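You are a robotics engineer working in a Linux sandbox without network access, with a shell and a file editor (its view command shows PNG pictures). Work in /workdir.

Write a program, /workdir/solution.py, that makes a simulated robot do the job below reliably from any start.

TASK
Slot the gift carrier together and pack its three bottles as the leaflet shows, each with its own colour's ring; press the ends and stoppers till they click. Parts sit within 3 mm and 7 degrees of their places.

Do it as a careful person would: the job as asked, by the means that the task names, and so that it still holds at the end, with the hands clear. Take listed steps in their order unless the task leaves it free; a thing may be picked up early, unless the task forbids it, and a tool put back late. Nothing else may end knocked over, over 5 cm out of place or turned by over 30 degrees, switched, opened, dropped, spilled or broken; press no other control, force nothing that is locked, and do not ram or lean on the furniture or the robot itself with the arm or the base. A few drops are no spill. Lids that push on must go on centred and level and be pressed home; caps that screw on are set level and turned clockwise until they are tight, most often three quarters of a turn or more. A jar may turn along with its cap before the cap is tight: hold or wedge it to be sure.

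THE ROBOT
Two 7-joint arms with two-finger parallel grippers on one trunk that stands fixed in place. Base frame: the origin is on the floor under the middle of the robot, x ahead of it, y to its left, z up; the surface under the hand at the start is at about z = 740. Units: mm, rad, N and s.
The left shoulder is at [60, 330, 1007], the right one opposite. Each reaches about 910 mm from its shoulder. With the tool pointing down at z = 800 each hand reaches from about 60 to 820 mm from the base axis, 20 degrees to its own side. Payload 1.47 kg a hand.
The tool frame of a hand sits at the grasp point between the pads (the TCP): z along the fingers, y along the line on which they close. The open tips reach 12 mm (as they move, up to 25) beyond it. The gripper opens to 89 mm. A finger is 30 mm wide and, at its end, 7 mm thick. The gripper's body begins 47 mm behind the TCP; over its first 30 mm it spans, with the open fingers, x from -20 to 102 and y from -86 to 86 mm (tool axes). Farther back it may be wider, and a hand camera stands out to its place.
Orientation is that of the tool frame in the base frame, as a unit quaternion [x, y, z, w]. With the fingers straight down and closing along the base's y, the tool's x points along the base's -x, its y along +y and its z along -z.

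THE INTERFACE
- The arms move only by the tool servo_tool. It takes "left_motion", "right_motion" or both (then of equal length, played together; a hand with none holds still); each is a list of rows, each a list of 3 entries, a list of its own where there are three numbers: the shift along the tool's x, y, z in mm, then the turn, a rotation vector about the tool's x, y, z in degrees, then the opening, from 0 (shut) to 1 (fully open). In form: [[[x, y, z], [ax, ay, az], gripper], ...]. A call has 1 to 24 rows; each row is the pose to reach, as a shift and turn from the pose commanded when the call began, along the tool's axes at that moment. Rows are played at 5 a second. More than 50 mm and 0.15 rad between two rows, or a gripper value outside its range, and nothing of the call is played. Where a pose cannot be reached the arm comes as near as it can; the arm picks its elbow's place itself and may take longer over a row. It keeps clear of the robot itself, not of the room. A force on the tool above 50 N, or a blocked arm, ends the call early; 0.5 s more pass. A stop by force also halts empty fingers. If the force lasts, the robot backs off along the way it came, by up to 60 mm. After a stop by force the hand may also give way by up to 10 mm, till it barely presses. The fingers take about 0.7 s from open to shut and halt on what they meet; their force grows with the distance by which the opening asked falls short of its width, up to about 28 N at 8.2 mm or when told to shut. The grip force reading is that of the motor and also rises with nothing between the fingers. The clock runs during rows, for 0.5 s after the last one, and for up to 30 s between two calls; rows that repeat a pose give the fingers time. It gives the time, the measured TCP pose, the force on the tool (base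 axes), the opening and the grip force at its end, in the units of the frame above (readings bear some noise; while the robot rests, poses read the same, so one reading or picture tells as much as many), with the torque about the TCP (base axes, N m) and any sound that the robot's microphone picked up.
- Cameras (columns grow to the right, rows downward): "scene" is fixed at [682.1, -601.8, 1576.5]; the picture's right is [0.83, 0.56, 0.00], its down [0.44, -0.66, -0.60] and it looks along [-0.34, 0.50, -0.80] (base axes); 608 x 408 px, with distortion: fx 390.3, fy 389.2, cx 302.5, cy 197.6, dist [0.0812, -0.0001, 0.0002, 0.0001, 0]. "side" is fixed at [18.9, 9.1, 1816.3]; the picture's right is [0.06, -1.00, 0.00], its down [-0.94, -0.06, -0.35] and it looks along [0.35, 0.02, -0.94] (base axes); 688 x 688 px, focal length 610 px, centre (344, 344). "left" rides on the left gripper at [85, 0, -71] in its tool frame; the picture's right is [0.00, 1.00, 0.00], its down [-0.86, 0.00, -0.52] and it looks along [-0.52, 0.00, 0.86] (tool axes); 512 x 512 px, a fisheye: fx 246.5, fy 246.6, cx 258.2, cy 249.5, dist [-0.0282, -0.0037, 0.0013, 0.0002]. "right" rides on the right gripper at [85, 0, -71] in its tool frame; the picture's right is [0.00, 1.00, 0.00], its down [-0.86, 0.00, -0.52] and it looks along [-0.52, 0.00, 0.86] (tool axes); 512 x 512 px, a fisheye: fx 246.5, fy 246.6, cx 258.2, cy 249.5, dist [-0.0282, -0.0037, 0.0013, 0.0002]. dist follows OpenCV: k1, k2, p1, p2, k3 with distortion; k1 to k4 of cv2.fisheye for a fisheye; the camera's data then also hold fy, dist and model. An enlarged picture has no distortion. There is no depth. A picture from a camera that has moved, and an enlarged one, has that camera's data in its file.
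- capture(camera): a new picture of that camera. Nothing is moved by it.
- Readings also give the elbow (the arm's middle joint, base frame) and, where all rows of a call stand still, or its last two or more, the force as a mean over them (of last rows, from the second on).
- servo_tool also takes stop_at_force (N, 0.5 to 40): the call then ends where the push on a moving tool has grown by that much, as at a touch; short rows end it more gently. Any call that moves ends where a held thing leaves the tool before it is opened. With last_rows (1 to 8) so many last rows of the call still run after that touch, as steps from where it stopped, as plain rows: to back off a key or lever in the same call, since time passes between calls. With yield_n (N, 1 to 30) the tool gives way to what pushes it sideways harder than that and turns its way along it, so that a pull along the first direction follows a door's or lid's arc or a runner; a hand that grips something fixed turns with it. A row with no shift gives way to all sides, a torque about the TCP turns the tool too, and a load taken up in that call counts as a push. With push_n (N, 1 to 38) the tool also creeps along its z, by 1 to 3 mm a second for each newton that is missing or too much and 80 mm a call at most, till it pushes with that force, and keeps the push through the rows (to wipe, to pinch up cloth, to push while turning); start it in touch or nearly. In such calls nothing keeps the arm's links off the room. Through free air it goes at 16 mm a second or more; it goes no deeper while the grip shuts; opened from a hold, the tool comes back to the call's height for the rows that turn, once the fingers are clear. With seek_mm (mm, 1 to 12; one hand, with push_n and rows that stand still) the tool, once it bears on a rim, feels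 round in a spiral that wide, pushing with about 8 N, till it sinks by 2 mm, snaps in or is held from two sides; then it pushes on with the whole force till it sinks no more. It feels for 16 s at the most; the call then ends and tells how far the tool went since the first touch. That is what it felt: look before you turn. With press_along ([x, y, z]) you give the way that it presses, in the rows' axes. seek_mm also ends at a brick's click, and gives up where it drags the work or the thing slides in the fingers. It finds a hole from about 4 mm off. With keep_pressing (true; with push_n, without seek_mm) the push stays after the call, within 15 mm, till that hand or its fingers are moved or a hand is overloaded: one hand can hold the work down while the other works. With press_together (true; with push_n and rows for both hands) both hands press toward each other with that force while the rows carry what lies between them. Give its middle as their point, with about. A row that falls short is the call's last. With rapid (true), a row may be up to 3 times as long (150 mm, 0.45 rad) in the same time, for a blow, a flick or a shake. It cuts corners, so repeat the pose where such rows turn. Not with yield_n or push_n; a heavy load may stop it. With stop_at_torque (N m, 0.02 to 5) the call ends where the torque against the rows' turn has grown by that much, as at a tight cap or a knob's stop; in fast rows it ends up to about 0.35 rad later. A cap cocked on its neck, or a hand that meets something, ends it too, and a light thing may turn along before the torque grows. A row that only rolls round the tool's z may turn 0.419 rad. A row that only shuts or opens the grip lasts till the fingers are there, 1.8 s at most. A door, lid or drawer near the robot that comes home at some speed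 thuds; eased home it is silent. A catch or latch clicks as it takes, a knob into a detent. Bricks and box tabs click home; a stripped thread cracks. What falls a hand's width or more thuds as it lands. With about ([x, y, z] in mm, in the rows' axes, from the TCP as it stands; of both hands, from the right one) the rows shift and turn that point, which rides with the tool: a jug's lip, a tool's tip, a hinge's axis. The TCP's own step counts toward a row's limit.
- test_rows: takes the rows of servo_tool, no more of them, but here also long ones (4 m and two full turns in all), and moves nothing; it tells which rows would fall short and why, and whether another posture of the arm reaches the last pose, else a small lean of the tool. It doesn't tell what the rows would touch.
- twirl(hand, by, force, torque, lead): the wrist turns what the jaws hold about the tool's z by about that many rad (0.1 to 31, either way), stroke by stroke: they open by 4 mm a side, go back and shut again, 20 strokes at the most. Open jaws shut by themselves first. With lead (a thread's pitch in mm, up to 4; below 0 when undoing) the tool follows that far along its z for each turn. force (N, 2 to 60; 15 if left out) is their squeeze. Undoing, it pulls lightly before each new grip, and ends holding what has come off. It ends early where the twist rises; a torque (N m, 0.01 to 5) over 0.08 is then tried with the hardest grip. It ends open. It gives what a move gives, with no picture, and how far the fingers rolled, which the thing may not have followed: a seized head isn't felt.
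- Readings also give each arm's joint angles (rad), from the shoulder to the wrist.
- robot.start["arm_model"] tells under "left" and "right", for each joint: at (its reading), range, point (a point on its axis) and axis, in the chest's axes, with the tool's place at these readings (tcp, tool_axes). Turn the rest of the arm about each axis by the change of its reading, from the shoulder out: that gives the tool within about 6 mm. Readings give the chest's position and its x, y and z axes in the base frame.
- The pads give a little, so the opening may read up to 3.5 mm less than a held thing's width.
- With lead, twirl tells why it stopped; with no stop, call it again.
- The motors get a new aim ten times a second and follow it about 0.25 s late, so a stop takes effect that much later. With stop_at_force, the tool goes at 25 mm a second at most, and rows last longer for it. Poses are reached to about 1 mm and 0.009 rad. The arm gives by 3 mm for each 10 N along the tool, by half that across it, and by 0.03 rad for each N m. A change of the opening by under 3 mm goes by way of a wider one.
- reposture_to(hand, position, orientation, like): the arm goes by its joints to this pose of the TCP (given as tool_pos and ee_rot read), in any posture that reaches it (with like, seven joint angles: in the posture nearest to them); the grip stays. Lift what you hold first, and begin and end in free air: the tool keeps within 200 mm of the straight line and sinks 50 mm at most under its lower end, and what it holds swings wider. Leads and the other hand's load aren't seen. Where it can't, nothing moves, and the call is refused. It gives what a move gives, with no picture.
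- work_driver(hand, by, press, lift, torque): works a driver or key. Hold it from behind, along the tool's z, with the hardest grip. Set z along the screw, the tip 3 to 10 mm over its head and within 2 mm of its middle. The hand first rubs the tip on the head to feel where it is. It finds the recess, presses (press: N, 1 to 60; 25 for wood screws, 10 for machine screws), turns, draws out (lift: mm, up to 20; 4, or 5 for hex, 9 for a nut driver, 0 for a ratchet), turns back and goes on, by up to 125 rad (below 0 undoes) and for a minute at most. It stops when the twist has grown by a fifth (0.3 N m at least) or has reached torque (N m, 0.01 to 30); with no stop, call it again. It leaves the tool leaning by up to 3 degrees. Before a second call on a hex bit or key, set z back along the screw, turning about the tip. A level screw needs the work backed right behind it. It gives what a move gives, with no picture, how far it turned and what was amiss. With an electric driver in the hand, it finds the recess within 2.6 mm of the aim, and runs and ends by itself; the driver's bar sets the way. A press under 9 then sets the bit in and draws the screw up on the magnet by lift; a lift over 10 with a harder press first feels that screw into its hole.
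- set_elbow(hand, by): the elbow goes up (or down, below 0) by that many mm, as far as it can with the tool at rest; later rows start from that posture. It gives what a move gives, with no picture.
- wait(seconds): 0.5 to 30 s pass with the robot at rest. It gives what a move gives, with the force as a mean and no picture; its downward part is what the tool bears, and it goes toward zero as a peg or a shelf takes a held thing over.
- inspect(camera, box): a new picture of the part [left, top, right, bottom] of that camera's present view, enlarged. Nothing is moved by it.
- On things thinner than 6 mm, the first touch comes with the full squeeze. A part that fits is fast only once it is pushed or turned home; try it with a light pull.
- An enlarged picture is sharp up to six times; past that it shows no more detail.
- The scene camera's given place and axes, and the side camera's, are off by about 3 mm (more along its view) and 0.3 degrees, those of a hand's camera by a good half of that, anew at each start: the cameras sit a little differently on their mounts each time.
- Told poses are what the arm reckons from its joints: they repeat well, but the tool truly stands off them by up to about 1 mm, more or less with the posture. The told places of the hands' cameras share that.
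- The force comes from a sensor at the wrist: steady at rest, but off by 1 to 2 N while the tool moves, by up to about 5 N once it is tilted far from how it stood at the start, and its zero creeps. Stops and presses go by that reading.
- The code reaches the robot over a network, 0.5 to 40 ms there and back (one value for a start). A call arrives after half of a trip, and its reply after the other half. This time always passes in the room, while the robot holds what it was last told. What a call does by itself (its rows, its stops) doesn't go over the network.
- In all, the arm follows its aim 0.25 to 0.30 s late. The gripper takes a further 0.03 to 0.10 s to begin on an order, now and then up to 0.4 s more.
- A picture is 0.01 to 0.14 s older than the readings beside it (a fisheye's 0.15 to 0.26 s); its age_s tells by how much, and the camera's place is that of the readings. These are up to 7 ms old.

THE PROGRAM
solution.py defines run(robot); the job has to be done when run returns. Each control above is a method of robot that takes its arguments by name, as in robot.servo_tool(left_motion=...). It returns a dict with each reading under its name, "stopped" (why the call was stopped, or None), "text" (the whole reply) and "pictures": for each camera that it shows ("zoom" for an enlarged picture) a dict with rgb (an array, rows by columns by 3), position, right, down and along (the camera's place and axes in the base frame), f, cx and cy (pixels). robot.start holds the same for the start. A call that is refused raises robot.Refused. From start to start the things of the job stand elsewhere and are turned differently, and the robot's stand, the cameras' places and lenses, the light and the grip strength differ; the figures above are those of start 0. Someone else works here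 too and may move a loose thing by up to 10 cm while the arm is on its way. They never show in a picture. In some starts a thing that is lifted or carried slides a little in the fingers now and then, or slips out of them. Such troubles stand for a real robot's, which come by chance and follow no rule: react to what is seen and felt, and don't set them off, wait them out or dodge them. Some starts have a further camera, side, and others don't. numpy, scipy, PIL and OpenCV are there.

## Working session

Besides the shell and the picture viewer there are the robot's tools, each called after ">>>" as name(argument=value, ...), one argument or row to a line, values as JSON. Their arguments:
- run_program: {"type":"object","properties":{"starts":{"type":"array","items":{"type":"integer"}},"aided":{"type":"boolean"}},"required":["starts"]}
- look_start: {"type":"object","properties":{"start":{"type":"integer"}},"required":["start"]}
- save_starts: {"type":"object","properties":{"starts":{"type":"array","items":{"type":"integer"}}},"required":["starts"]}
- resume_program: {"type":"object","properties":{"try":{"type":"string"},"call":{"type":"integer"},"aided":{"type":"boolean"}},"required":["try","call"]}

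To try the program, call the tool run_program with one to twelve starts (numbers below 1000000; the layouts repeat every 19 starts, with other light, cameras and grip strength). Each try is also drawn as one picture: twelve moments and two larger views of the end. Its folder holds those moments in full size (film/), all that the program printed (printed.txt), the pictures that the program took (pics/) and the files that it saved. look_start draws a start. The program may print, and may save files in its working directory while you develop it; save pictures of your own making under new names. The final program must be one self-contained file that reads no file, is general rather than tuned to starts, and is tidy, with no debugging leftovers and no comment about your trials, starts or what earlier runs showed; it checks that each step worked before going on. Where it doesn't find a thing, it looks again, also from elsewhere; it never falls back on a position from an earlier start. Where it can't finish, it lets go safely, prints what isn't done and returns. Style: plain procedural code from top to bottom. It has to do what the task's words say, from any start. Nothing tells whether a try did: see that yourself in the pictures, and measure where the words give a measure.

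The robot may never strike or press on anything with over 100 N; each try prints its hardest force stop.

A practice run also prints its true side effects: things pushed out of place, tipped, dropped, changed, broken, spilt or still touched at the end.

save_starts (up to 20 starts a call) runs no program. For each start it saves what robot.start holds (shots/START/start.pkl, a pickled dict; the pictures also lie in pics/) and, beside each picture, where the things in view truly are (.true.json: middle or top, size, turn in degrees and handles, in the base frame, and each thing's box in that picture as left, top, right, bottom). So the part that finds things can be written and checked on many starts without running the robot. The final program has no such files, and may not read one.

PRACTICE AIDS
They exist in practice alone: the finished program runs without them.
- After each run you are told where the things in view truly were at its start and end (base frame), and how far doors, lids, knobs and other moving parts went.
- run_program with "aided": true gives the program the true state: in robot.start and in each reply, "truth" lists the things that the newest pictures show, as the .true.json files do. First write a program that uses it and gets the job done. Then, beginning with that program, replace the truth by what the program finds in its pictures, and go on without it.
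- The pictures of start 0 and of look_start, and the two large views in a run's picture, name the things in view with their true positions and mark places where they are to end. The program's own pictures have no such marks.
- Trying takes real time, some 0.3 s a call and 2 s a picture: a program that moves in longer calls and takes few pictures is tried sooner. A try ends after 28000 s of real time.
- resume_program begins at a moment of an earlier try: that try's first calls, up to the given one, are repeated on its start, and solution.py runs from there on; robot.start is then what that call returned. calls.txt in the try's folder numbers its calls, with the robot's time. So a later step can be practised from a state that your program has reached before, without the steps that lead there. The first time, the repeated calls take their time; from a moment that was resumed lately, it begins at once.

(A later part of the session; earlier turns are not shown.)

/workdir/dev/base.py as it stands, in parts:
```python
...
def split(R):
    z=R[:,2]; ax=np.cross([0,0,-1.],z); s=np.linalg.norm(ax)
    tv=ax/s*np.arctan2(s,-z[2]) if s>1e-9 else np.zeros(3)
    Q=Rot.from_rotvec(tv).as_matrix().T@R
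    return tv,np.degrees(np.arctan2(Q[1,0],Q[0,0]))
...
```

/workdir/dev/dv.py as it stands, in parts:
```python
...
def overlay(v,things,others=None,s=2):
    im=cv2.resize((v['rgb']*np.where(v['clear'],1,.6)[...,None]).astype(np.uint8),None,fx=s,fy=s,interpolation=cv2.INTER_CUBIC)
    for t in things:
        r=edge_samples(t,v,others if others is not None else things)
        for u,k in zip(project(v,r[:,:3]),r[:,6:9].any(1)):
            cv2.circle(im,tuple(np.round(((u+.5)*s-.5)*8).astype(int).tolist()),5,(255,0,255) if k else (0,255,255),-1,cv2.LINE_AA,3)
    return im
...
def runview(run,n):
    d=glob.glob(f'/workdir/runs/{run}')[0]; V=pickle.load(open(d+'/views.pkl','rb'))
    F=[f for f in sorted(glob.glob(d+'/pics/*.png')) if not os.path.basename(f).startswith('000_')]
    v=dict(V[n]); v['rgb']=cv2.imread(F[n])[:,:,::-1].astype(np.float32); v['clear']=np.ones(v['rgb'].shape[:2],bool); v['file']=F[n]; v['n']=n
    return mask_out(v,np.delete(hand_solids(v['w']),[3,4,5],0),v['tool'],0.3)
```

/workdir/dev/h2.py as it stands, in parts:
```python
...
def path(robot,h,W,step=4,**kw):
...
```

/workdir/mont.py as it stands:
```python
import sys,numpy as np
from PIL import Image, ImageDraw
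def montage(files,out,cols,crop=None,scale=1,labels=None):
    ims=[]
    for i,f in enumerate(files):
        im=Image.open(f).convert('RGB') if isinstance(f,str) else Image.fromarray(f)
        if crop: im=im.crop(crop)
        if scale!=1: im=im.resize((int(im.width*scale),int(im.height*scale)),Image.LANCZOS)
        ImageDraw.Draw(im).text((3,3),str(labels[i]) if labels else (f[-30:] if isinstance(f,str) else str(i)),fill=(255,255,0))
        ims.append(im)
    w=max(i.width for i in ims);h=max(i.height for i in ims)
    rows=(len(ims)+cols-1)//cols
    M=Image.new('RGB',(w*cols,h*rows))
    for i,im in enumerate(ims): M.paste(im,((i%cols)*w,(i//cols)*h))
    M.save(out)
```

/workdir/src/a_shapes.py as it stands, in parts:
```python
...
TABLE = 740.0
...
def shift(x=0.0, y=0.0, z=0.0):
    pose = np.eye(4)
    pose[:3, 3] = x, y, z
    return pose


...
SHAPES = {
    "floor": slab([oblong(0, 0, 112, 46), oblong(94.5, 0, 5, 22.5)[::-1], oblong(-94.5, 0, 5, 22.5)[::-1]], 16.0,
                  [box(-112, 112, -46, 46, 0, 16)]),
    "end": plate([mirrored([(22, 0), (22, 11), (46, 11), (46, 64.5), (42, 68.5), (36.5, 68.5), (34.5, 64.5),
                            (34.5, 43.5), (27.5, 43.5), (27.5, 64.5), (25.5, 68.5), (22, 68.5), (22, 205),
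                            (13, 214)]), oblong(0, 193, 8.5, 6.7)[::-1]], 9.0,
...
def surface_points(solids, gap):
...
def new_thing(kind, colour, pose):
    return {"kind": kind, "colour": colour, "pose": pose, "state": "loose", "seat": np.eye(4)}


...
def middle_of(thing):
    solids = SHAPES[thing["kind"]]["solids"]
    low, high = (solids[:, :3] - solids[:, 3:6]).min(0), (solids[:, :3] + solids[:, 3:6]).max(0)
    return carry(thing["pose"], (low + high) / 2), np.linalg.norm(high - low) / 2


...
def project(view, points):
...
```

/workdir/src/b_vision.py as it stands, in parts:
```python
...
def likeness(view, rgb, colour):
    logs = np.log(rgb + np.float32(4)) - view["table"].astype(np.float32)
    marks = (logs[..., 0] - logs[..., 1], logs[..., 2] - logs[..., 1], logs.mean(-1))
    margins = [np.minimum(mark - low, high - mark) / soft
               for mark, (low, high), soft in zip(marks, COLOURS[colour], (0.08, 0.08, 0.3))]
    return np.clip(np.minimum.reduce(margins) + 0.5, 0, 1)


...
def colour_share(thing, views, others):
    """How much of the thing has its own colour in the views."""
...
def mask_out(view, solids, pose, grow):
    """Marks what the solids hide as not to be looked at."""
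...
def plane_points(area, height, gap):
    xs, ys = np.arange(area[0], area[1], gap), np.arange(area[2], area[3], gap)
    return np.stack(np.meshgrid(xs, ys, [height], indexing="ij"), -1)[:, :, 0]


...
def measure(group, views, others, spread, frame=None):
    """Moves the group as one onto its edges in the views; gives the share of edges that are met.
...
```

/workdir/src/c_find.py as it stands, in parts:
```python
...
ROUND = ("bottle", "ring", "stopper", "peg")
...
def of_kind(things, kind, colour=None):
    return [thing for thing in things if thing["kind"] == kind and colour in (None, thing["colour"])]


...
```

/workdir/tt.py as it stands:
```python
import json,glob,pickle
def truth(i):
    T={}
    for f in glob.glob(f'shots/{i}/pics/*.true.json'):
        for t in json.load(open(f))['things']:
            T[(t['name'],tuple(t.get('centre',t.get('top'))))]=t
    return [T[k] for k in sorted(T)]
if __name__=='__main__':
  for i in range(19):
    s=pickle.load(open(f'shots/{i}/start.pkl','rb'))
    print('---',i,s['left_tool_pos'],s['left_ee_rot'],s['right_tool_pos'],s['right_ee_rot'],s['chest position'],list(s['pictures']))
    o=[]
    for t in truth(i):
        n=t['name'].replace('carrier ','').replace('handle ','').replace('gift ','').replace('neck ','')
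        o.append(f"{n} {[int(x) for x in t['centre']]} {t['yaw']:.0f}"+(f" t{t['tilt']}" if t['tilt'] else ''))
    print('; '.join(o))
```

```bash
cd /workdir && cat dev/t8.py dev/t11.py dev/ed.py; ls dev dev/keep; ls runs | tail -20
```

```text
import sys; sys.path.insert(0,'/workdir/dev')
from dv import *
def world(i):
    tb,W=pickle.load(open(f'v/w{i}.pkl','rb')); T=tthings(truth(i))
    W=[t for t in W if t['kind'] in('leaflet','parts tray','bottle tray','stopper')]+[t for t in T if t['kind']!='stopper']
    for t in W:
        if t['kind']=='stopper': stand_on_ground(t,W)
        if t['kind']=='floor' and t['pose'][1,0]<0: t['pose']=t['pose']@turn(z=180)
    return dict(things=W,table=tb,unseen=TABLE)
if __name__=='__main__':
 for i in map(int,sys.argv[1:]):
    c=world(i); W=c['things']; o=[]; t0=time.time(); F=of_kind(W,'floor')[0]
    bar=of_kind(W,'bar')[0]
    if i in(0,1,3,7,18,8): bar['state']='held'
    for k,col,seat in carrier_steps():
        pl=place_on_carrier(W,k,seat); C=[t for t in of_kind(W,k,col) if t['state']=='loose']
        if not C: bar['pose']=pl['pose']; bar['state']='set'; m=room_maps(c,[bar]); b=min((best_place(m,h,k,grip_pose(k,a,t),pl)[0]+TILTS[t],h[0],t) for h in HANDS for a in(-117,117) for t in TILTS); o.append(f'(bar {b[0]:.0f}{b[1]}{b[2]})'); continue
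        P=[(plan_move(c,t,pl),t) for t in C]; G=[p for p in P if p[0]]
        if G: p,t=min(G,key=lambda a:a[0]['cost']); o.append(f"{k[:3]}{p['cost']:.0f}{p['hand'][0]}"+(f"/{p['tilt']}" if p['tilt'] else '')+(f"a{p['along']}" if p['along'] else '')+(f"d{p['drop']:.0f}" if k=='ring' and p['drop']>5 else ''))
        else:
            t=C[0]; m=room_maps(c,[t]); m2=room_maps(c,[t]+pl.get('beside',[]))
            pk=''.join(h[0] for h in HANDS if min(best_pick(m,h,t,grip_pose(k,a,tl))[0] for a in GRIPS[k][2] for tl in TILTS)<99)
            pu=''.join(h[0] for h in HANDS if min(best_place(m2,h,k,grip_pose(k,a,tl),pl)[0] for a in GRIPS[k][2] for tl in TILTS)<99)
            o.append(f'**{k.upper()}[{pk}>{pu}]')
        t['pose']=pl['pose']; t['state']='set'
    print(i,f"{time.time()-t0:.0f}s ({F['pose'][0,3]:.0f},{F['pose'][1,3]:.0f},{yaw_of(F['pose']):.0f})",*o,flush=True)
import sys; sys.path.insert(0,'/workdir/dev')
from t8 import *
import dv
def at(t): return t['pose'][:3,3].round()
def lg(*a):
    if not (a[0]=='STEP' and a[-2]<12): print('  ',*a,flush=True)
dv.log=lg; dv.at=at; dv.T0=time.time()
def pick(c,t,p): c['held'][p['hand']]=t; return True
def put_down(c,h,seat): t=c['held'][h]; t['pose']=seat; c['held'][h]=None; return True
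def find_again(c,t): t.update(kind='bar',pose=standing(*t['pose'][:2,3],ground_under(c['things'],t['pose'][:3,3]),yaw_of(t['pose'])))
def push(c,t,way): lg("PUSH",t['kind'],way); t['pose']=shift(*way)@t['pose']; return True
def bring(c,h,p,seat,gate): t=c['held'][h]; t.update(pose=p['seat'],state='set',seat=seat); c['held'][h]=None; return True
dv.pick=pick; dv.put_down=put_down; dv.find_again=find_again; dv.push=push; dv.bring_and_fit=bring; dv.search_table=lambda *a:0
for i in map(int,sys.argv[1:]):
    c=world(i); c.update(held={},steps=carrier_steps(),rearranged=True,clearings=0); t0=time.time(); print('layout',i)
    build(c); print('   left',len(c['steps']),round(time.time()-t0))
import re
def sub(f,a,b,n=1):
    s=open('/workdir/src/'+f).read(); assert s.count(a)>=1,(f,a); assert n!=1 or s.count(a)==1,(f,a,s.count(a)); open('/workdir/src/'+f,'w').write(s.replace(a,b))
def fn(f,name,new):
    s=open('/workdir/src/'+f).read(); m=re.search(r'^def '+name+r'\(.*?(?=^\S|\Z)',s[0:],re.S|re.M)
    i=s.index('def '+name+'('); j=re.search(r'\n\n\n|\n*\Z',s[i:]).start()+i
    open('/workdir/src/'+f,'w').write(s[:i]+new.strip('\n')+s[j:] if new.strip() else s[:i]+s[j:].lstrip('\n'))
dev:
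base.py
build11.py
c1.py
dv.py
e1.py
e2.py
e3.py
e4.py
e5.py
e6.py
e7.py
e7a.py
ed.py
h2.py
hooks.py
k1.py
keep
m1.py
m2.py
sm.sh
t1.py
t10.py
t11.py
t12.py
t13.py
t2.py
t3.py
t4.py
t5.py
t6.py
t7.py
t8.py
t9.py
vt.py
x1.py
x2.py

dev/keep:
sol_026.py
src_026
025_start38
025_start45
025_start46
025_start47
025_start51
026_start2
026_start38
026_start39
026_start41
026_start42
026_start44
026_start45
026_start46
026_start51
026_start54
026_start55
026_start56
027_start48
027_start49
027_start50
```

```bash
cd /workdir && for d in runs/02[3456]_start*; do n=$(grep -c -i 'LIFTED\|left the\|slip\|thud' $d/log.txt); echo "$d $n"; grep -i 'LIFTED\|left the\|slip\|thud\|leaves' $d/log.txt | sed 's/ lag \[[^]]*\]//; s/  */ /g' | cut -c1-210; done
```

```text
runs/023_start5 0
runs/024_start14 0
runs/024_start2 0
runs/024_start5 0
runs/025_start2 0
runs/025_start38 0
runs/025_start45 1
 . 778 l n18 [ 611.3 85.9 1022.8] F [ 1. -1.5 -2.5] w 0.0 ! heard: thud stopped in row 15 (left hand): the held thing left the tool; the commanded pose is now the measured one
runs/025_start46 0
runs/025_start47 0
runs/025_start51 0
runs/026_start2 0
runs/026_start38 0
runs/026_start39 2
LIFTED divider err [-0.2 0.1 8.2] tilt 1 26.6
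 . 374 l n18 [623.8 400.9 963. ] F [0.9 0.5 0.1] w 0.0 g 22.6 ! stopped in row 8 (left hand): the held thing left the tool; the commanded pose is now the measured one
runs/026_start41 3
LIFTED divider err [ 0.2 0.1 13.6] tilt 2 27.1
 . 437 r n7 force=20 [ 796.8 -213.2 921. ] F [0.5 0. 0.3] w 0.0 g 21.0 ! stopped in row 7 (right hand): the held thing left the tool; the commanded pose is now the measured one
LIFTED bottle err [ 1. 0.7 26.8] 21.0
runs/026_start42 0
runs/026_start44 0
runs/026_start45 2
 . 571 r n23 [ 562.7 -257. 1070.2] F [ 0.2 -0.1 -0.3] w 0.0 g 18.2 ! stopped in row 7 (right hand): the held thing left the tool; the commanded pose is now the measured one
 . 1038 r n4 [416.7 -68.1 767.6] F [-0.2 0.2 -0.3] w 16.0 g 23.9 ! heard: thud
runs/026_start46 0
runs/026_start51 0
runs/026_start54 0
runs/026_start55 0
runs/026_start56 0
```

```bash
cd /workdir && for d in runs/025_start45 runs/026_start39 runs/026_start41 runs/026_start45; do echo "== $d"; grep -i -B7 -A6 'left the' $d/log.txt | grep -v '^  find' | sed 's/ lag \[[^]]*\]//; s/  */ /g; s/; the commanded.*//' | cut -c1-170; done
```

```text
== runs/025_start45
 . 766 l n16 [671.6 296. 939.9] F [0.1 0.1 0.1] w 21.8
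 see v77 divider 1 met 0.91 share 0.95 (669.2,295.3,745.0,-7.1) [-1.6 -0.5 0.2 -0. -0. 0.2] err [ 0.2 -0.7 -1. ]
 . 768 l n7 [669.6 294.6 837.4] F [ 0.4 0.2 -0.3] w 21.8
 see v78 divider 1 met 0.96 share 0.97 (669.1,295.6,745.6,-7.0) [-0.2 0.3 0.6 0. 0. 0.1] err [ 0. -0.4 -0.4]
 . 771 l n7 force=7 [669.2 295.3 794.4] F [ 0.2 0.2 -0.5] w 21.8
 . 773 l n4 [669.2 295.5 794.4] F [ 0.4 0.8 -0.3] w 5.9
 . 775 l n7 force=20 [669.3 295.1 822. ] F [ 0.3 0.1 -0.7] w 5.9
 . 778 l n18 [ 611.3 85.9 1022.8] F [ 1. -1.5 -2.5] w 0.0 ! heard: thud stopped in row 15 (left hand): the held thing left the tool
 . 782 l n6 force=10 [ 612.4 88.6 1066.3] F [ 0.3 0.1 -0.3] w 0.0
 . 784 l n9 [ 605.6 158.6 1108.7] F [ 0.3 0.1 -0.5] w 88.9
 . 786 l n7 [ 606.7 17.2 1107.5] F [ 0.4 0.1 -0.2] w 88.9
 . 789 l n6 [ 572.4 118.4 1107.3] F [ 0.4 0.1 -0.2] w 88.9
 . 792 l n13 [ 339.7 409.9 1130.8] F [-0.1 0.1 -0.6] w 88.9
== runs/026_start39
 . 364 l n15 [626.1 400.1 940. ] F [0.5 0.2 0.6] w 22.1 g 0.0
 see v50 divider 1 met 1.01 share 0.95 (624.7,398.9,745.7,0.0) [-0.8 -1.1 0.1 -0. 0. -0.1] err [-0.4 -0.2 -0.3]
 . 366 l n7 [625. 398.8 838.7] F [0. 0.1 0.6] w 22.1 g 0.0
 see v51 divider 1 met 1.01 share 0.96 (624.6,399.2,746.0,0.1) [-0. 0.2 0.3 0. 0. 0.1] err [-0.4 0.1 -0. ]
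 . 368 l n7 force=7 [624.5 398.6 794.5] F [0.2 0.4 0.2] w 22.1 g 0.2
 . 370 l n4 [624.5 398.7 794.5] F [0.1 1. 0.4] w 5.9 g 27.2
 . 372 l n7 force=20 [625. 398.4 823. ] F [0.2 0.3 0.2] w 5.9 g 26.9
 . 374 l n18 [623.8 400.9 963. ] F [0.9 0.5 0.1] w 0.0 g 22.6 ! stopped in row 8 (left hand): the held thing left the tool
 . 377 l n6 force=10 [ 623.8 398.1 1004. ] F [ 0. -0.1 0.2] w 0.0 g 22.8
 . 380 l n9 [ 617.2 468.2 1106.4] F [0.9 0.4 0.6] w 88.8 g 0.0
 . 382 l n7 [ 616.7 328.1 1105.3] F [0.6 0.8 0.4] w 88.8 g 0.0
 . 384 l n7 [ 593.8 453.2 1105.7] F [0.6 0.3 0.7] w 88.8 g 0.1
 . 387 l n10 [ 593.3 193.5 1105.1] F [0.7 0.4 0.7] w 88.8 g 0.0
== runs/026_start41
 . 425 l n20 [ 339.8 429.6 1129.4] F [-0.1 0.5 -0.1] w 12.0 g 0.1
 . 430 r n18 [ 797.1 -213. 945.3] F [0.7 0. 0.4] w 42.0 g 0.1
 see v58 bottle 1 met 0.80 share 0.37 (808.7,-212.5,740.9) [ 0.2 -0.1 -1.3 -0. 0. -0. ] err [ 0.7 -0.4 0.9]
 . 431 r n3 [ 797.5 -214.2 930.1] F [0.7 0. 0.4] w 42.0 g 0.0
 see v59 bottle 1 met 0.90 share 0.58 (808.4,-212.5,739.2) [-0.3 -0. -1.6 -0. -0. -0. ] err [ 0.3 -0.4 -0.8]
 . 433 r n6 force=7 [ 796.7 -213.4 893.4] F [0.7 0. 0.3] w 42.0 g 0.1
 . 435 r n4 [ 796.7 -213.6 893.4] F [ 0.4 -0.3 0.4] w 25.6 g 27.5
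 . 437 r n7 force=20 [ 796.8 -213.2 921. ] F [0.5 0. 0.3] w 0.0 g 21.0 ! stopped in row 7 (right hand): the held thing left the tool
LIFTED bottle err [ 1. 0.7 26.8] 21.0
 . 439 r n4 [ 796.8 -213.2 921. ] F [0.7 0. 0.2] w 42.0 g 0.1
 . 440 r n2 [ 797.6 -215.8 927.1] F [ 0.6 -0.1 0.5] w 42.0 g 0.1
STEP red bottle [62.4 0. ] right tilt 27 0 42.0 0.0 9.8 828
 . 442 r n5 [ 796.9 -215.7 943.2] F [0.9 0.2 0.5] w 42.0 g 0.2
 see v61 bottle 1 met 0.84 share 0.43 (807.5,-210.8,738.7) [-0.9 1.8 -0.6 -0. 0. -0. ] err [ 0.4 0.3 -1.3]
== runs/026_start45
 . 562 r n12 [ 562. -257.8 944. ] F [-0.1 0. -0.3] w 42.5 g 0.0
 see v65 bottle 1 met 0.78 share 0.91 (569.0,-257.4,744.7) [ 0.3 0.6 -1.3 -0. 0.1 0. ] err [-1. -0.4 -1.3]
 . 563 r n3 [ 562.4 -257.4 934.4] F [ 0.2 0.1 -0.1] w 42.1 g 0.0
 see v66 bottle 1 met 0.86 share 0.92 (568.6,-257.4,744.2) [-0.4 -0. -0.5 -0. 0. 0. ] err [-1.3 -0.4 -1.8]
 . 565 r n6 force=7 [ 562.8 -257.2 899.5] F [ 0.3 -0.2 -0.3] w 42.1 g 0.0
 . 567 r n4 [ 562.9 -257.2 899.7] F [ 0.2 -0.2 -0.3] w 26.1 g 23.6
 . 569 r n7 force=20 [ 562.7 -257.3 928. ] F [ 0.3 0.1 -1.9] w 26.1 g 24.2
 . 571 r n23 [ 562.7 -257. 1070.2] F [ 0.2 -0.1 -0.3] w 0.0 g 18.2 ! stopped in row 7 (right hand): the held thing left the tool
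 . 574 r n6 force=10 [ 562.3 -257.4 1110. ] F [ 0.2 0.1 -0.3] w 0.0 g 18.3
 . 576 r n6 [ 563. -187.2 1105.4] F [ 0.2 0.1 -0.2] w 88.5 g 0.1
 . 578 r n7 [ 563.3 -327.6 1104.7] F [ 0.4 0.2 -0.2] w 88.5 g 0.1
 . 582 r n10 [ 339.8 -449.7 1130.1] F [ 0.5 -0.2 -0.2] w 88.5 g 0.0
 . 586 l n13 [ 566.4 104.4 1104.6] F [0.3 0.1 0. ] w 88.9 g 0.1
```

```bash
cd /workdir && cat > dev/t14.py <<'EOF'
import sys; sys.path.insert(0,'/workdir/dev')
from dv import *
import dv
def cases():
    for run in sorted(glob.glob('runs/02[7-9]_start*')+glob.glob('runs/03*_start*')):
        if os.path.exists(run+'/finds.pkl'):
            for i,f in enumerate(pickle.load(open(run+'/finds.pkl','rb'))): yield os.path.basename(run),i,f
def load(run,f):
    V=[runview(run,n) for n in f['views']]
    for l in of_kind(f['things'],'leaflet'): V=[mask_out(v,SHAPES['leaflet']['solids'],l['pose'],0) for v in V]
    return V
if __name__=='__main__':
    for run,i,f in cases(): print(run,i,f['kind'],f['count'],f['views'],[(np.round(u['centre']).tolist(),u['yaw'],u['tilt']) for u in f['truth']])
EOF
python3 dev/t14.py; python3 - <<'EOF'
import sys; sys.path.insert(0,'/workdir/dev')
from t14 import *
ims=[]
C={(r,i):f for r,i,f in cases()}
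for r,i in [('027_start48',3),('027_start48',2),('027_start49',1),('027_start49',7),('027_start50',0),('027_start49',0)]:
    f=C[r,i]; v=runview(r,f['views'][0]); ims.append(v['rgb'].astype(np.uint8))
im=np.vstack([np.hstack(ims[:3]),np.hstack(ims[3:])]); cv2.imwrite('v/a.png',im[:,:,::-1])
EOF
```

```text
027_start48 0 peg 1 [40, 41] [([607.0, 247.0, 746.0], -51.0, 90), ([253.0, 350.0, 757.0], 28.0, 0)]
027_start48 1 stopper 1 [45, 46] []
027_start48 2 stopper 1 [45, 46, 47, 48, 49, 50] []
027_start48 3 bottle 1 [54, 55] [([570.0, -296.0, 799.0], 58.0, 66)]
027_start49 0 side 1 [30, 31] [([322.0, 348.0, 771.0], -92.0, 0), ([374.0, 338.0, 783.0], -99.0, 0)]
027_start49 1 end 1 [35, 36] [([524.0, 443.0, 853.0], -92.0, 1), ([521.0, 399.0, 847.0], -94.0, 20)]
027_start49 2 end 1 [35, 36, 37, 38, 39, 40] [([524.0, 443.0, 853.0], -92.0, 1), ([521.0, 399.0, 847.0], -94.0, 20)]
027_start49 3 end 1 [35, 36, 37, 38, 39, 40, 41, 42, 43, 44, 45] [([524.0, 443.0, 853.0], -92.0, 1), ([521.0, 399.0, 847.0], -94.0, 20)]
027_start49 4 end 1 [35, 36, 37, 38, 39, 40, 41, 42, 43, 44, 45, 46, 47, 48, 49, 50] [([524.0, 443.0, 853.0], -92.0, 1), ([521.0, 399.0, 847.0], -94.0, 20)]
027_start49 5 peg 1 [54, 55] [([707.0, 307.0, 757.0], 105.0, 0), ([386.0, 181.0, 746.0], 6.0, 90)]
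027_start49 6 stopper 1 [59, 60] []
027_start49 7 bottle 1 [64, 65] [([465.0, -146.0, 773.0], -18.0, 97)]
027_start49 8 bottle 1 [67, 68] [([465.0, -146.0, 773.0], -18.0, 97)]
027_start50 0 end 1 [35, 36] [([545.0, 248.0, 852.0], -90.0, 8), ([565.0, 270.0, 853.0], -83.0, 1)]
027_start50 1 end 1 [35, 36, 37, 38, 39, 40] [([545.0, 248.0, 852.0], -90.0, 8), ([565.0, 270.0, 853.0], -83.0, 1)]
027_start50 2 end 1 [35, 36, 37, 38, 39, 40, 41, 42, 43, 44, 45] [([545.0, 248.0, 852.0], -90.0, 8), ([565.0, 270.0, 853.0], -83.0, 1)]
027_start50 3 end 1 [35, 36, 37, 38, 39, 40, 41, 42, 43, 44, 45, 46, 47, 48, 49, 50] [([545.0, 248.0, 852.0], -90.0, 8), ([565.0, 270.0, 853.0], -83.0, 1)]
027_start50 4 peg 1 [54, 55] [([520.0, 135.0, 763.0], -52.0, 0), ([461.0, 91.0, 752.0], 45.0, 89)]
027_start50 5 stopper 1 [59, 60] []
027_start50 6 bottle 1 [64, 65] [([549.0, -415.0, 821.0], -84.0, 0)]
```

View /workdir/v/a.png

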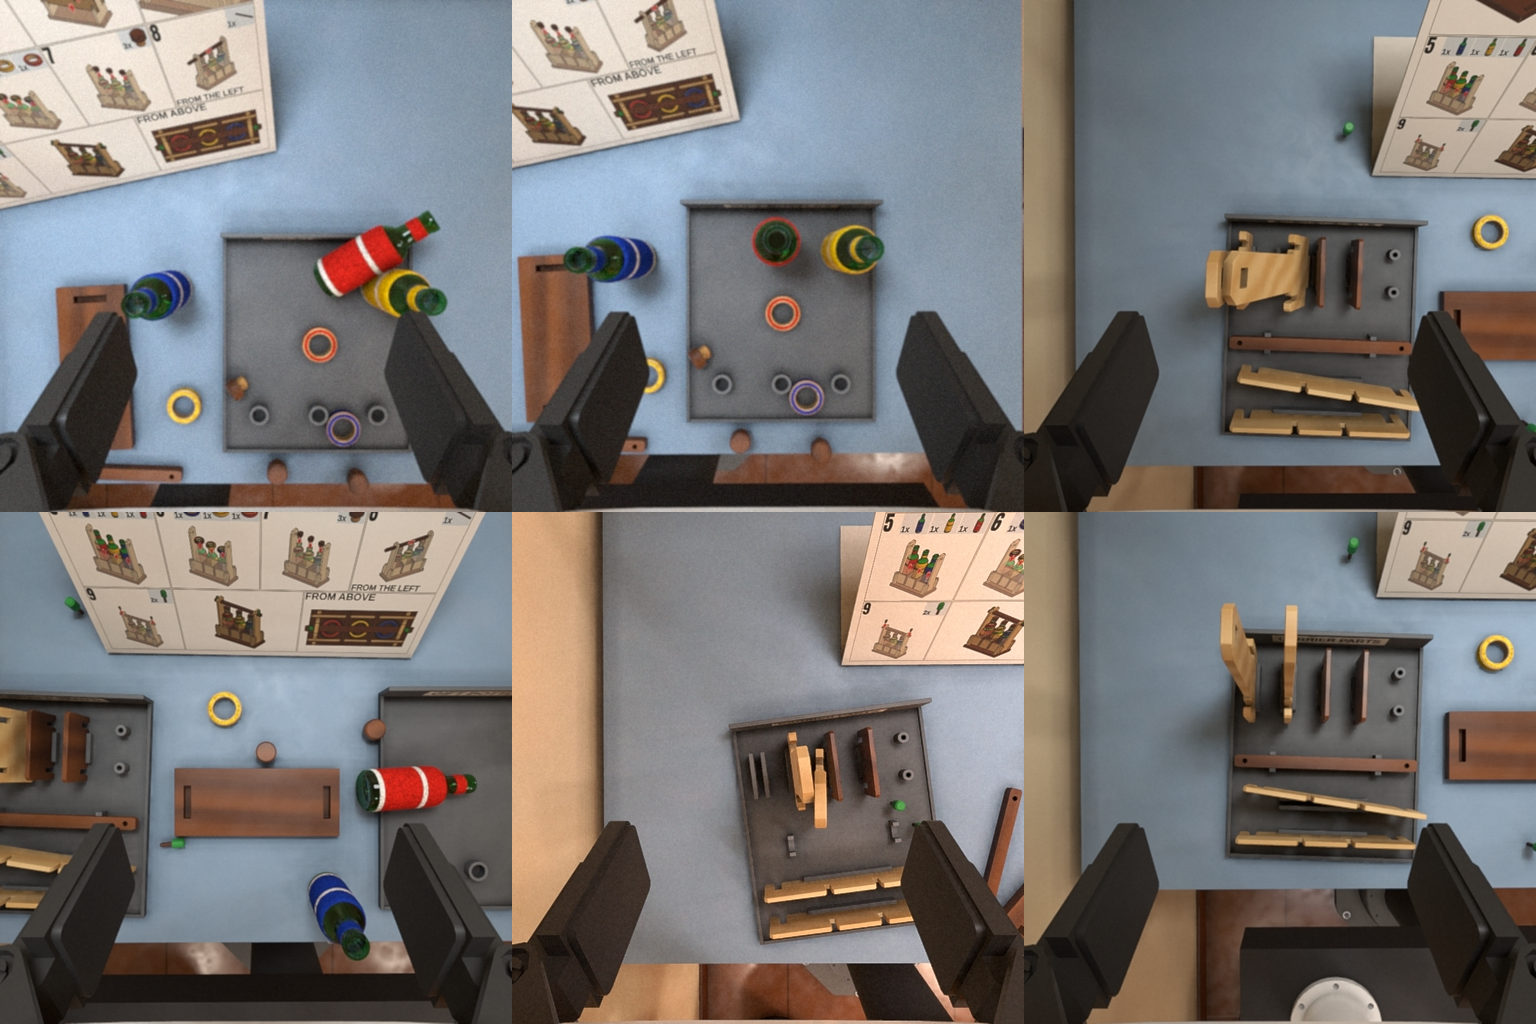

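```bash
cd /workdir && cat > dev/t15.py <<'EOF'
import sys; sys.path.insert(0,'/workdir/dev')
from t14 import *

def colour_evidence(view, colour, things):
    """1 where the view shows the colour, -1 where it shows another, 0 where something known is."""
    for thing in things:
        if "tray" not in thing["kind"]:
            view = mask_out(view, SHAPES[thing["kind"]]["solids"], thing["pose"], 0.5)
    evidence = (2 * likeness(view, view["rgb"], colour) - 1) * view["clear"]
    return cv2.GaussianBlur(evidence.astype(np.float32), (0, 0), 1.5)


def evidence_at(views, evidences, points):
    total = np.zeros(points.shape[:2], np.float32)
    for view, evidence in zip(views, evidences):
        pixels = project(view, points.reshape(-1, 3)).reshape(*total.shape, 2).astype(np.float32)
        total += cv2.remap(evidence, np.clip(pixels, -9, 999), None, cv2.INTER_LINEAR)
    return np.where(points[..., 2] > TABLE, total / len(views), -1)


def tumbled_poses(views, kind, colour, area, things):
    """Poses, however turned, in which such a thing fills what the views show of its colour; best first."""
    rng, middle = np.random.default_rng(0), middle_of(new_thing(kind, colour, np.eye(4)))[0]
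    evidences = [colour_evidence(view, colour, things) for view in views]
    core = SHAPES[kind]["patches"] * [0.6, 0.6, 1] if kind in ROUND else surface_points(SHAPES[kind]["solids"] - [0, 0, 0, 3, 2.5, 3, 0], 8.0)
    core = core[rng.permutation(len(core))[:70]] - middle
    spots = np.concatenate([plane_points(area, height, 8.0) for height in TABLE + np.array([5, 20, 35, 55, 80, 110])])
    seeds = cv2.blur(evidence_at(views, evidences, spots), (2, 2)).ravel()
    places = spots.reshape(-1, 3)[np.argsort(-seeds)[rng.integers(0, 300, 1200)]]
    turns, scores = Rotation.random(len(places), 0).as_matrix(), np.full(len(places), -9.0)
    for size in np.geomspace(1, 0.06, 110):
        steps = rng.normal(size=(len(places), 6)) * size * rng.uniform(0.2, 1.5, (len(places), 1))
        moved = places + 14 * steps[:, :3]
        turned = turns @ Rotation.from_rotvec(30 * steps[:, 3:], degrees=True).as_matrix()
        trial = evidence_at(views, evidences, moved[:, None] + core @ turned.transpose(0, 2, 1)).mean(1)
        better = trial > scores
        places[better], turns[better], scores[better] = moved[better], turned[better], trial[better]
        order = np.argsort(-scores)[:max(60, int(0.965 * len(places)))]
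        places, turns, scores = places[order], turns[order], scores[order]
    poses = []
    for place, turned, score in zip(places, turns, scores):
        pose = shift(*place); pose[:3, :3] = turned
        poses.append((score, pose @ shift(*-middle)))
    return poses

def at(t):
    return f"{middle_of(t)[0].round()} z{t['pose'][:3,2].round(2)} y{t['pose'][:3,1].round(2)}"
if __name__=='__main__':
  C={(r[-2:],i):(r,f) for r,i,f in cases()}; ims=[]
  for a in sys.argv[1:]:
    s,i=a.split(':'); r,f=C[s,int(i)]; V=load(r,f); t0=time.time(); k=f['kind']
    P=tumbled_poses(V,k,f['colour'],f['area'],f['things']); print(a,k,f"{time.time()-t0:.1f}s",[(np.round(u['centre']).tolist(),u['yaw'],u['tilt']) for u in f['truth']])
    R=[]
    for s_,p in P[:24:3]:
        t=new_thing(k,f['colour'],p); b=at(t); m=measure([t],V,f['things'],(2.5,2.5,2.5,3,3,3),p@shift(*middle_of(new_thing(k,0,np.eye(4)))[0])); sh=colour_share(t,V,f['things'])
        print(f'   {s_:.2f} {b} -> {m:.2f} {sh:.2f} {at(t)}'); R.append((m,t))
    t=max(R,key=lambda r:r[0])[1]; o=overlay(V[0],[t],f['things']); c=np.clip((project(V[0],middle_of(t)[0][None])[0]*2).astype(int),200,824); ims.append(o[c[1]-200:c[1]+200,c[0]-200:c[0]+200])
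  cv2.imwrite('v/a.png',np.hstack(ims)[:,:,::-1])
EOF
python3 dev/t15.py 48:3 49:1 49:7 50:0
```

```text
48:3 bottle 0.3s [([570.0, -296.0, 799.0], 58.0, 66)]
   1.00 [ 573. -293.  797.] z[ 0.46 -0.81  0.35] y[-0.29 -0.52 -0.8 ] -> 0.53 0.94 [ 572. -297.  798.] z[ 0.5  -0.77  0.4 ] y[-0.26 -0.57 -0.78]
   1.00 [ 572. -292.  805.] z[ 0.47 -0.81  0.34] y[0.74 0.57 0.34] -> 0.52 0.94 [ 571. -295.  800.] z[ 0.5  -0.79  0.34] y[0.73 0.6  0.33]
   1.00 [ 572. -289.  815.] z[ 0.49 -0.85  0.19] y[-0.32 -0.38 -0.87] -> 0.34 0.86 [ 570. -291.  809.] z[ 0.5  -0.83  0.26] y[-0.28 -0.44 -0.85]
   1.00 [ 572. -291.  812.] z[ 0.48 -0.86  0.19] y[ 0.8   0.34 -0.49] -> 0.37 0.90 [ 570. -292.  808.] z[ 0.51 -0.82  0.27] y[ 0.8   0.34 -0.49]
   1.00 [ 571. -289.  816.] z[ 0.49 -0.84  0.23] y[0.29 0.41 0.86] -> 0.34 0.83 [ 570. -291.  810.] z[ 0.49 -0.83  0.27] y[0.28 0.44 0.86]
   1.00 [ 574. -294.  794.] z[ 0.45 -0.85  0.28] y[ 0.79  0.24 -0.56] -> 0.53 0.93 [ 571. -296.  799.] z[ 0.5  -0.79  0.34] y[ 0.78  0.25 -0.57]
   1.00 [ 572. -295.  792.] z[ 0.47 -0.81  0.36] y[-0.71 -0.11  0.69] -> 0.53 0.94 [ 572. -297.  798.] z[ 0.5  -0.77  0.39] y[-0.71 -0.1   0.69]
   0.99 [ 569. -285.  827.] z[ 0.5  -0.84  0.2 ] y[-0.48 -0.46 -0.75] -> 0.28 0.77 [ 568. -285.  824.] z[ 0.51 -0.85  0.12] y[-0.5  -0.41 -0.76]
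49:1 end 0.3s [([524.0, 443.0, 853.0], -92.0, 1), ([521.0, 399.0, 847.0], -94.0, 20)]
   0.89 [523. 377. 844.] z[0.02 0.02 1.  ] y[-0.1  -0.99  0.02] -> 0.36 0.96 [522. 378. 845.] z[0.01 0.   1.  ] y[-0.08 -1.    0.  ]
   0.85 [524. 392. 844.] z[ 0.03 -0.08  1.  ] y[-0.77 -0.64 -0.02] -> 0.19 0.97 [525. 392. 845.] z[ 0.01 -0.13  0.99] y[-0.73 -0.67 -0.08]
   0.85 [527. 391. 852.] z[-0.   -0.04  1.  ] y[-0.68 -0.74 -0.03] -> 0.21 0.97 [525. 392. 853.] z[-0.   -0.04  1.  ] y[-0.7  -0.71 -0.03]
   0.84 [520. 393. 845.] z[0.03 0.24 0.97] y[-0.14 -0.96  0.24] -> 0.66 0.95 [522. 397. 845.] z[0.03 0.31 0.95] y[-0.06 -0.95  0.31]
   0.83 [521. 396. 847.] z[-0.03 -0.01  1.  ] y[0.7  0.71 0.02] -> 0.23 0.95 [524. 397. 847.] z[ 0.01 -0.05  1.  ] y[0.62 0.78 0.03]
   0.83 [524. 385. 843.] z[ 0.05 -0.14  0.99] y[-0.73 -0.68 -0.06] -> 0.17 0.83 [518. 385. 844.] z[ 0.09 -0.19  0.98] y[-0.72 -0.7  -0.07]
   0.82 [523. 380. 838.] z[0.02 0.04 1.  ] y[-0.1   0.99 -0.04] -> 0.35 0.96 [521. 378. 838.] z[0.01 0.05 1.  ] y[-0.1   0.99 -0.05]
   0.81 [528. 396. 848.] z[0.02 0.02 1.  ] y[ 0.75  0.66 -0.03] -> 0.25 0.81 [530. 394. 847.] z[0.03 0.05 1.  ] y[ 0.7   0.71 -0.05]
49:7 bottle 0.3s [([465.0, -146.0, 773.0], -18.0, 97)]
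   1.00 [ 466. -112.  812.] z[0.15 0.29 0.95] y[ 0.98 -0.2  -0.09] -> 0.29 0.62 [ 466. -110.  810.] z[0.16 0.27 0.95] y[ 0.97 -0.2  -0.11]
   0.99 [ 466. -119.  794.] z[-0.05 -0.34 -0.94] y[-0.96 -0.25  0.14] -> 0.38 0.58 [ 464. -118.  789.] z[ 0.01 -0.31 -0.95] y[-0.96 -0.28  0.08]
   0.99 [ 466. -114.  809.] z[0.17 0.29 0.94] y[ 0.04  0.95 -0.3 ] -> 0.32 0.68 [ 467. -111.  807.] z[0.15 0.29 0.94] y[ 0.04  0.95 -0.3 ]
   0.99 [ 465. -117.  800.] z[-0.02  0.28  0.96] y[-0.98  0.18 -0.08] -> 0.33 0.65 [ 464. -116.  798.] z[-0.02  0.31  0.95] y[-0.98  0.18 -0.08]
   0.99 [ 461. -114.  808.] z[-0.02  0.3   0.95] y[-0.97  0.23 -0.09] -> 0.34 0.65 [ 464. -111.  807.] z[-0.04  0.32  0.95] y[-0.97  0.22 -0.11]
   0.99 [ 467. -113.  811.] z[-0.04  0.26  0.96] y[ 0.42 -0.87  0.25] -> 0.28 0.51 [ 466. -113.  808.] z[-0.    0.23  0.97] y[ 0.42 -0.88  0.21]
   0.99 [ 463. -119.  794.] z[-0.2  -0.35 -0.92] y[-0.97 -0.03  0.22] -> 0.39 0.72 [ 465. -117.  790.] z[-0.1  -0.4  -0.91] y[-0.99 -0.06  0.14]
   0.99 [ 468. -116.  798.] z[0.12 0.27 0.96] y[ 0.99 -0.08 -0.1 ] -> 0.32 0.59 [ 463. -118.  796.] z[0.11 0.36 0.93] y[ 0.99 -0.08 -0.09]
50:0 end 0.4s [([545.0, 248.0, 852.0], -90.0, 8), ([565.0, 270.0, 853.0], -83.0, 1)]
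   0.70 [551. 245. 846.] z[0.12 0.13 0.98] y[-0.09  0.99 -0.12] -> 0.35 0.95 [552. 246. 850.] z[0.13 0.13 0.98] y[-0.04  0.99 -0.12]
   0.55 [316. 378. 843.] z[0.4  0.58 0.71] y[-0.53 -0.48  0.7 ] -> 0.20 0.72 [317. 376. 843.] z[0.41 0.53 0.74] y[-0.5  -0.55  0.67]
   0.52 [284. 409. 787.] z[0.45 0.86 0.23] y[ 0.69 -0.17 -0.7 ] -> 0.14 0.80 [286. 410. 785.] z[0.49 0.84 0.23] y[ 0.68 -0.21 -0.71]
   0.51 [311. 365. 799.] z[ 0.12 -0.99  0.06] y[-0.67 -0.04  0.75] -> 0.19 0.79 [313. 363. 797.] z[ 0.11 -0.99  0.08] y[-0.68 -0.01  0.74]
   0.50 [320. 429. 835.] z[ 0.52 -0.18  0.84] y[ 0.74 -0.39 -0.54] -> 0.10 0.97 [322. 426. 832.] z[ 0.51 -0.11  0.85] y[ 0.76 -0.4  -0.51]
   0.50 [334. 421. 855.] z[ 0.56 -0.2   0.8 ] y[ 0.74 -0.3  -0.6 ] -> 0.11 1.00 [334. 418. 854.] z[ 0.62 -0.2   0.76] y[ 0.71 -0.28 -0.65]
   0.50 [322. 429. 833.] z[ 0.57 -0.23  0.79] y[ 0.66 -0.44 -0.61] -> 0.13 1.00 [324. 428. 832.] z[ 0.57 -0.24  0.79] y[ 0.63 -0.48 -0.6 ]
   0.50 [326. 421. 845.] z[ 0.57 -0.21  0.79] y[-0.71  0.35  0.61] -> 0.13 0.88 [325. 417. 844.] z[ 0.64 -0.16  0.75] y[-0.69  0.3   0.66]
```

View /workdir/v/a.png

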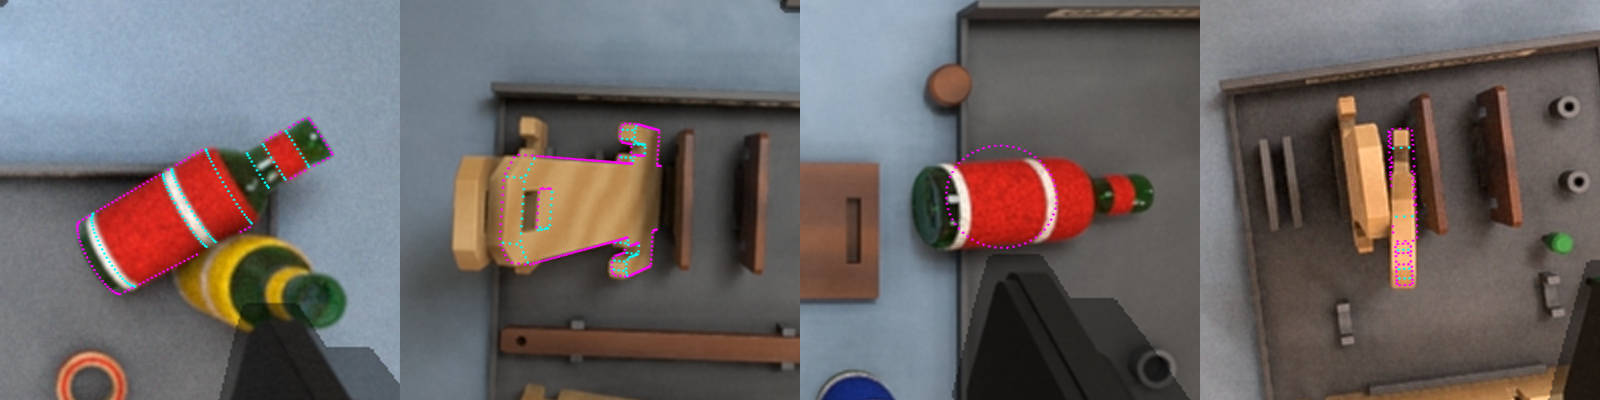

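```bash
cd /workdir && python3 - <<'EOF'
s=open('dev/t15.py').read()
i=s.index('def evidence_at'); j=s.index('def at(t)')
s=s[:i]+'''def evidence_at(views, evidences, points):
    """For each view, the evidence at the points and their pixels."""
    for view, evidence in zip(views, evidences):
        pixels = np.clip(project(view, points.reshape(-1, 3)), -99, 599).reshape(len(points), -1, 2).astype(np.float32)
        yield np.where(points[..., 2] > TABLE, cv2.remap(evidence, pixels, None, cv2.INTER_LINEAR), -1), pixels


def area_filled(views, evidences, clouds):
    """How much of the evidence each cloud of points covers."""
    total = 0.0
    for values, pixels in evidence_at(views, evidences, clouds):
        u, v = (pixels - pixels.mean(1, keepdims=True)).T
        total += (values.mean(1) - 0.2) * np.sqrt(np.abs((u * u).mean(0) * (v * v).mean(0) - (u * v).mean(0) ** 2))
    return total


def tumbled_poses(views, kind, colour, area, things):
    """Poses of its middle, however turned, in which such a thing fills what the views show of its colour."""
    rng, evidences = np.random.default_rng(0), [colour_evidence(view, colour, things) for view in views]
    core = SHAPES[kind]["patches"] * [0.85, 0.85, 1] if kind in ROUND else surface_points(SHAPES[kind]["solids"] - [0, 0, 0, 2, 2, 2, 0], 8.0)
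    core = core[rng.permutation(len(core))[:90]] - middle_of(new_thing(kind, colour, np.eye(4)))[0]
    spots = np.concatenate([plane_points(area, TABLE + height, 8.0) for height in (5, 20, 35, 55, 80, 110)])
    seeds = cv2.blur(sum(values for values, _ in evidence_at(views, evidences, spots)), (2, 2)).ravel()
    places = spots.reshape(-1, 3)[np.argsort(-seeds)[rng.integers(0, 300, 3000)]]
    turns, scores = Rotation.random(len(places), 0).as_matrix(), np.full(len(places), -np.inf)
    for size in np.geomspace(1, 0.05, 220):
        steps = rng.normal(size=(len(places), 6)) * size * rng.uniform(0.2, 1.5, (len(places), 1))
        moved, turned = places + 14 * steps[:, :3], turns @ Rotation.from_rotvec(0.5 * steps[:, 3:]).as_matrix()
        trial = area_filled(views, evidences, moved[:, None] + core @ turned.transpose(0, 2, 1))
        better = trial > scores
        places[better], turns[better], scores[better] = moved[better], turned[better], trial[better]
        order = np.argsort(-scores)[:max(150, int(0.98 * len(places)))]
        places, turns, scores = places[order], turns[order], scores[order]
    poses = []
    for place, turned, score in zip(places, turns, scores):
        pose = shift(*place); pose[:3, :3] = turned
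        poses.append((score, pose))
    return poses

'''+s[j:]
i=s.index('    R=[]'); j=s.index('    t=max(R')
s=s[:i]+'''    R=[]; mid=middle_of(new_thing(k,0,np.eye(4)))[0]; D=[]
    for s_,p in P:
        if len(D)<8 and all(np.linalg.norm((p-q)[:3,3])+40*np.linalg.norm((p-q)[:3,2])+(k not in ROUND)*40*np.linalg.norm(np.cross(p[:3,1],q[:3,1]))>7 for _,q in D): D.append((s_,p))
    for s_,p in D:
        t=new_thing(k,f['colour'],p@shift(*-mid)); b=at(t); M=[]
        for _ in range(3): M.append(measure([t],V,f['things'],(2.5,2.5,2.5,3,3,3),t['pose']@shift(*mid)))
        m=M[-1]; sh=colour_share(t,V,f['things'])
        if len(R)<2 or m>max(r[0] for r in R): print(f'   {len(R)} {s_:.0f} {b} -> {np.array(M)} {sh:.2f} {at(t)}')
        R.append((m,t))
    print(f"   {time.time()-t0:.1f}s")
'''+s[j:]
open('dev/t15.py','w').write(s)
EOF
python3 dev/t15.py 48:3 49:1 49:7 50:0
```

```text
48:3 bottle 2.5s [([570.0, -296.0, 799.0], 58.0, 66)]
   0 510 [ 569. -290.  829.] z[ 0.55 -0.84 -0.02] y[-0.11 -0.05 -0.99] -> [0.29 0.3  0.32] 0.81 [ 569. -288.  820.] z[ 0.51 -0.86 -0.  ] y[-0.11 -0.06 -0.99]
   1 509 [ 570. -293.  818.] z[ 0.54 -0.84  0.03] y[-0.09 -0.1  -0.99] -> [0.33 0.33 0.33] 0.83 [ 570. -291.  813.] z[ 0.51 -0.85  0.08] y[-0.07 -0.13 -0.99]
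   2 509 [ 569. -288.  815.] z[ 0.5  -0.84  0.21] y[-0.84 -0.4   0.37] -> [0.37 0.51 0.53] 0.95 [ 571. -296.  800.] z[ 0.5  -0.79  0.34] y[-0.85 -0.38  0.37]
   4 503 [ 572. -293.  803.] z[ 0.47 -0.84  0.28] y[-0.83 -0.3   0.47] -> [0.53 0.53 0.54] 0.93 [ 572. -297.  798.] z[ 0.5  -0.77  0.4 ] y[-0.83 -0.3   0.46]
   3.9s
49:1 end 2.9s [([524.0, 443.0, 853.0], -92.0, 1), ([521.0, 399.0, 847.0], -94.0, 20)]
   0 808 [520. 408. 861.] z[0.01 0.44 0.9 ] y[-0.18 -0.88  0.43] -> [0.52 0.58 0.63] 0.83 [522. 403. 860.] z[0.02 0.37 0.93] y[-0.08 -0.93  0.37]
   1 808 [517. 418. 857.] z[-0.01  0.56  0.83] y[-0.22 -0.81  0.55] -> [0.39 0.41 0.42] 0.55 [523. 417. 853.] z[0.04 0.58 0.81] y[-0.06 -0.81  0.58]
   4 791 [518. 409. 856.] z[0.   0.47 0.88] y[-0.24 -0.86  0.45] -> [0.51 0.59 0.63] 0.83 [522. 403. 860.] z[0.02 0.37 0.93] y[-0.08 -0.93  0.37]
   4.7s
49:7 bottle 2.7s [([465.0, -146.0, 773.0], -18.0, 97)]
   0 422 [ 465. -148.  778.] z[ 0.08 -1.    0.01] y[ 0.19  0.   -0.98] -> [0.44 0.46 0.45] 0.80 [ 465. -151.  774.] z[ 0.07 -1.    0.06] y[ 0.19 -0.05 -0.98]
   1 416 [ 464. -151.  772.] z[ 0.09 -1.    0.  ] y[ 0.24  0.02 -0.97] -> [0.46 0.45 0.45] 0.79 [ 465. -152.  774.] z[ 0.07 -1.    0.06] y[ 0.25 -0.05 -0.97]
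   2 414 [ 466. -148.  783.] z[ 0.06 -1.   -0.07] y[ 0.13  0.08 -0.99] -> [0.59 0.59 0.59] 0.98 [ 465. -146.  773.] z[ 0.05 -0.98 -0.18] y[ 0.12  0.18 -0.98]
   4.2s
50:0 end 2.7s [([545.0, 248.0, 852.0], -90.0, 8), ([565.0, 270.0, 853.0], -83.0, 1)]
   0 523 [317. 453. 929.] z[-0.31  0.54  0.79] y[-0.95 -0.21 -0.22] -> [0.19 0.19 0.19] 0.84 [320. 451. 927.] z[-0.29  0.55  0.78] y[-0.95 -0.23 -0.2 ]
   1 486 [376. 421. 961.] z[0.22 0.36 0.91] y[-0.96  0.22  0.15] -> [0.19 0.21 0.21] 0.77 [374. 419. 963.] z[0.15 0.34 0.93] y[-0.98  0.16  0.1 ]
   2 457 [338. 351. 864.] z[-0.07 -0.96 -0.27] y[-0.98  0.12 -0.17] -> [0.23 0.22 0.22] 0.62 [338. 355. 866.] z[-0.05 -0.94 -0.34] y[-0.96  0.14 -0.23]
   4.0s
```

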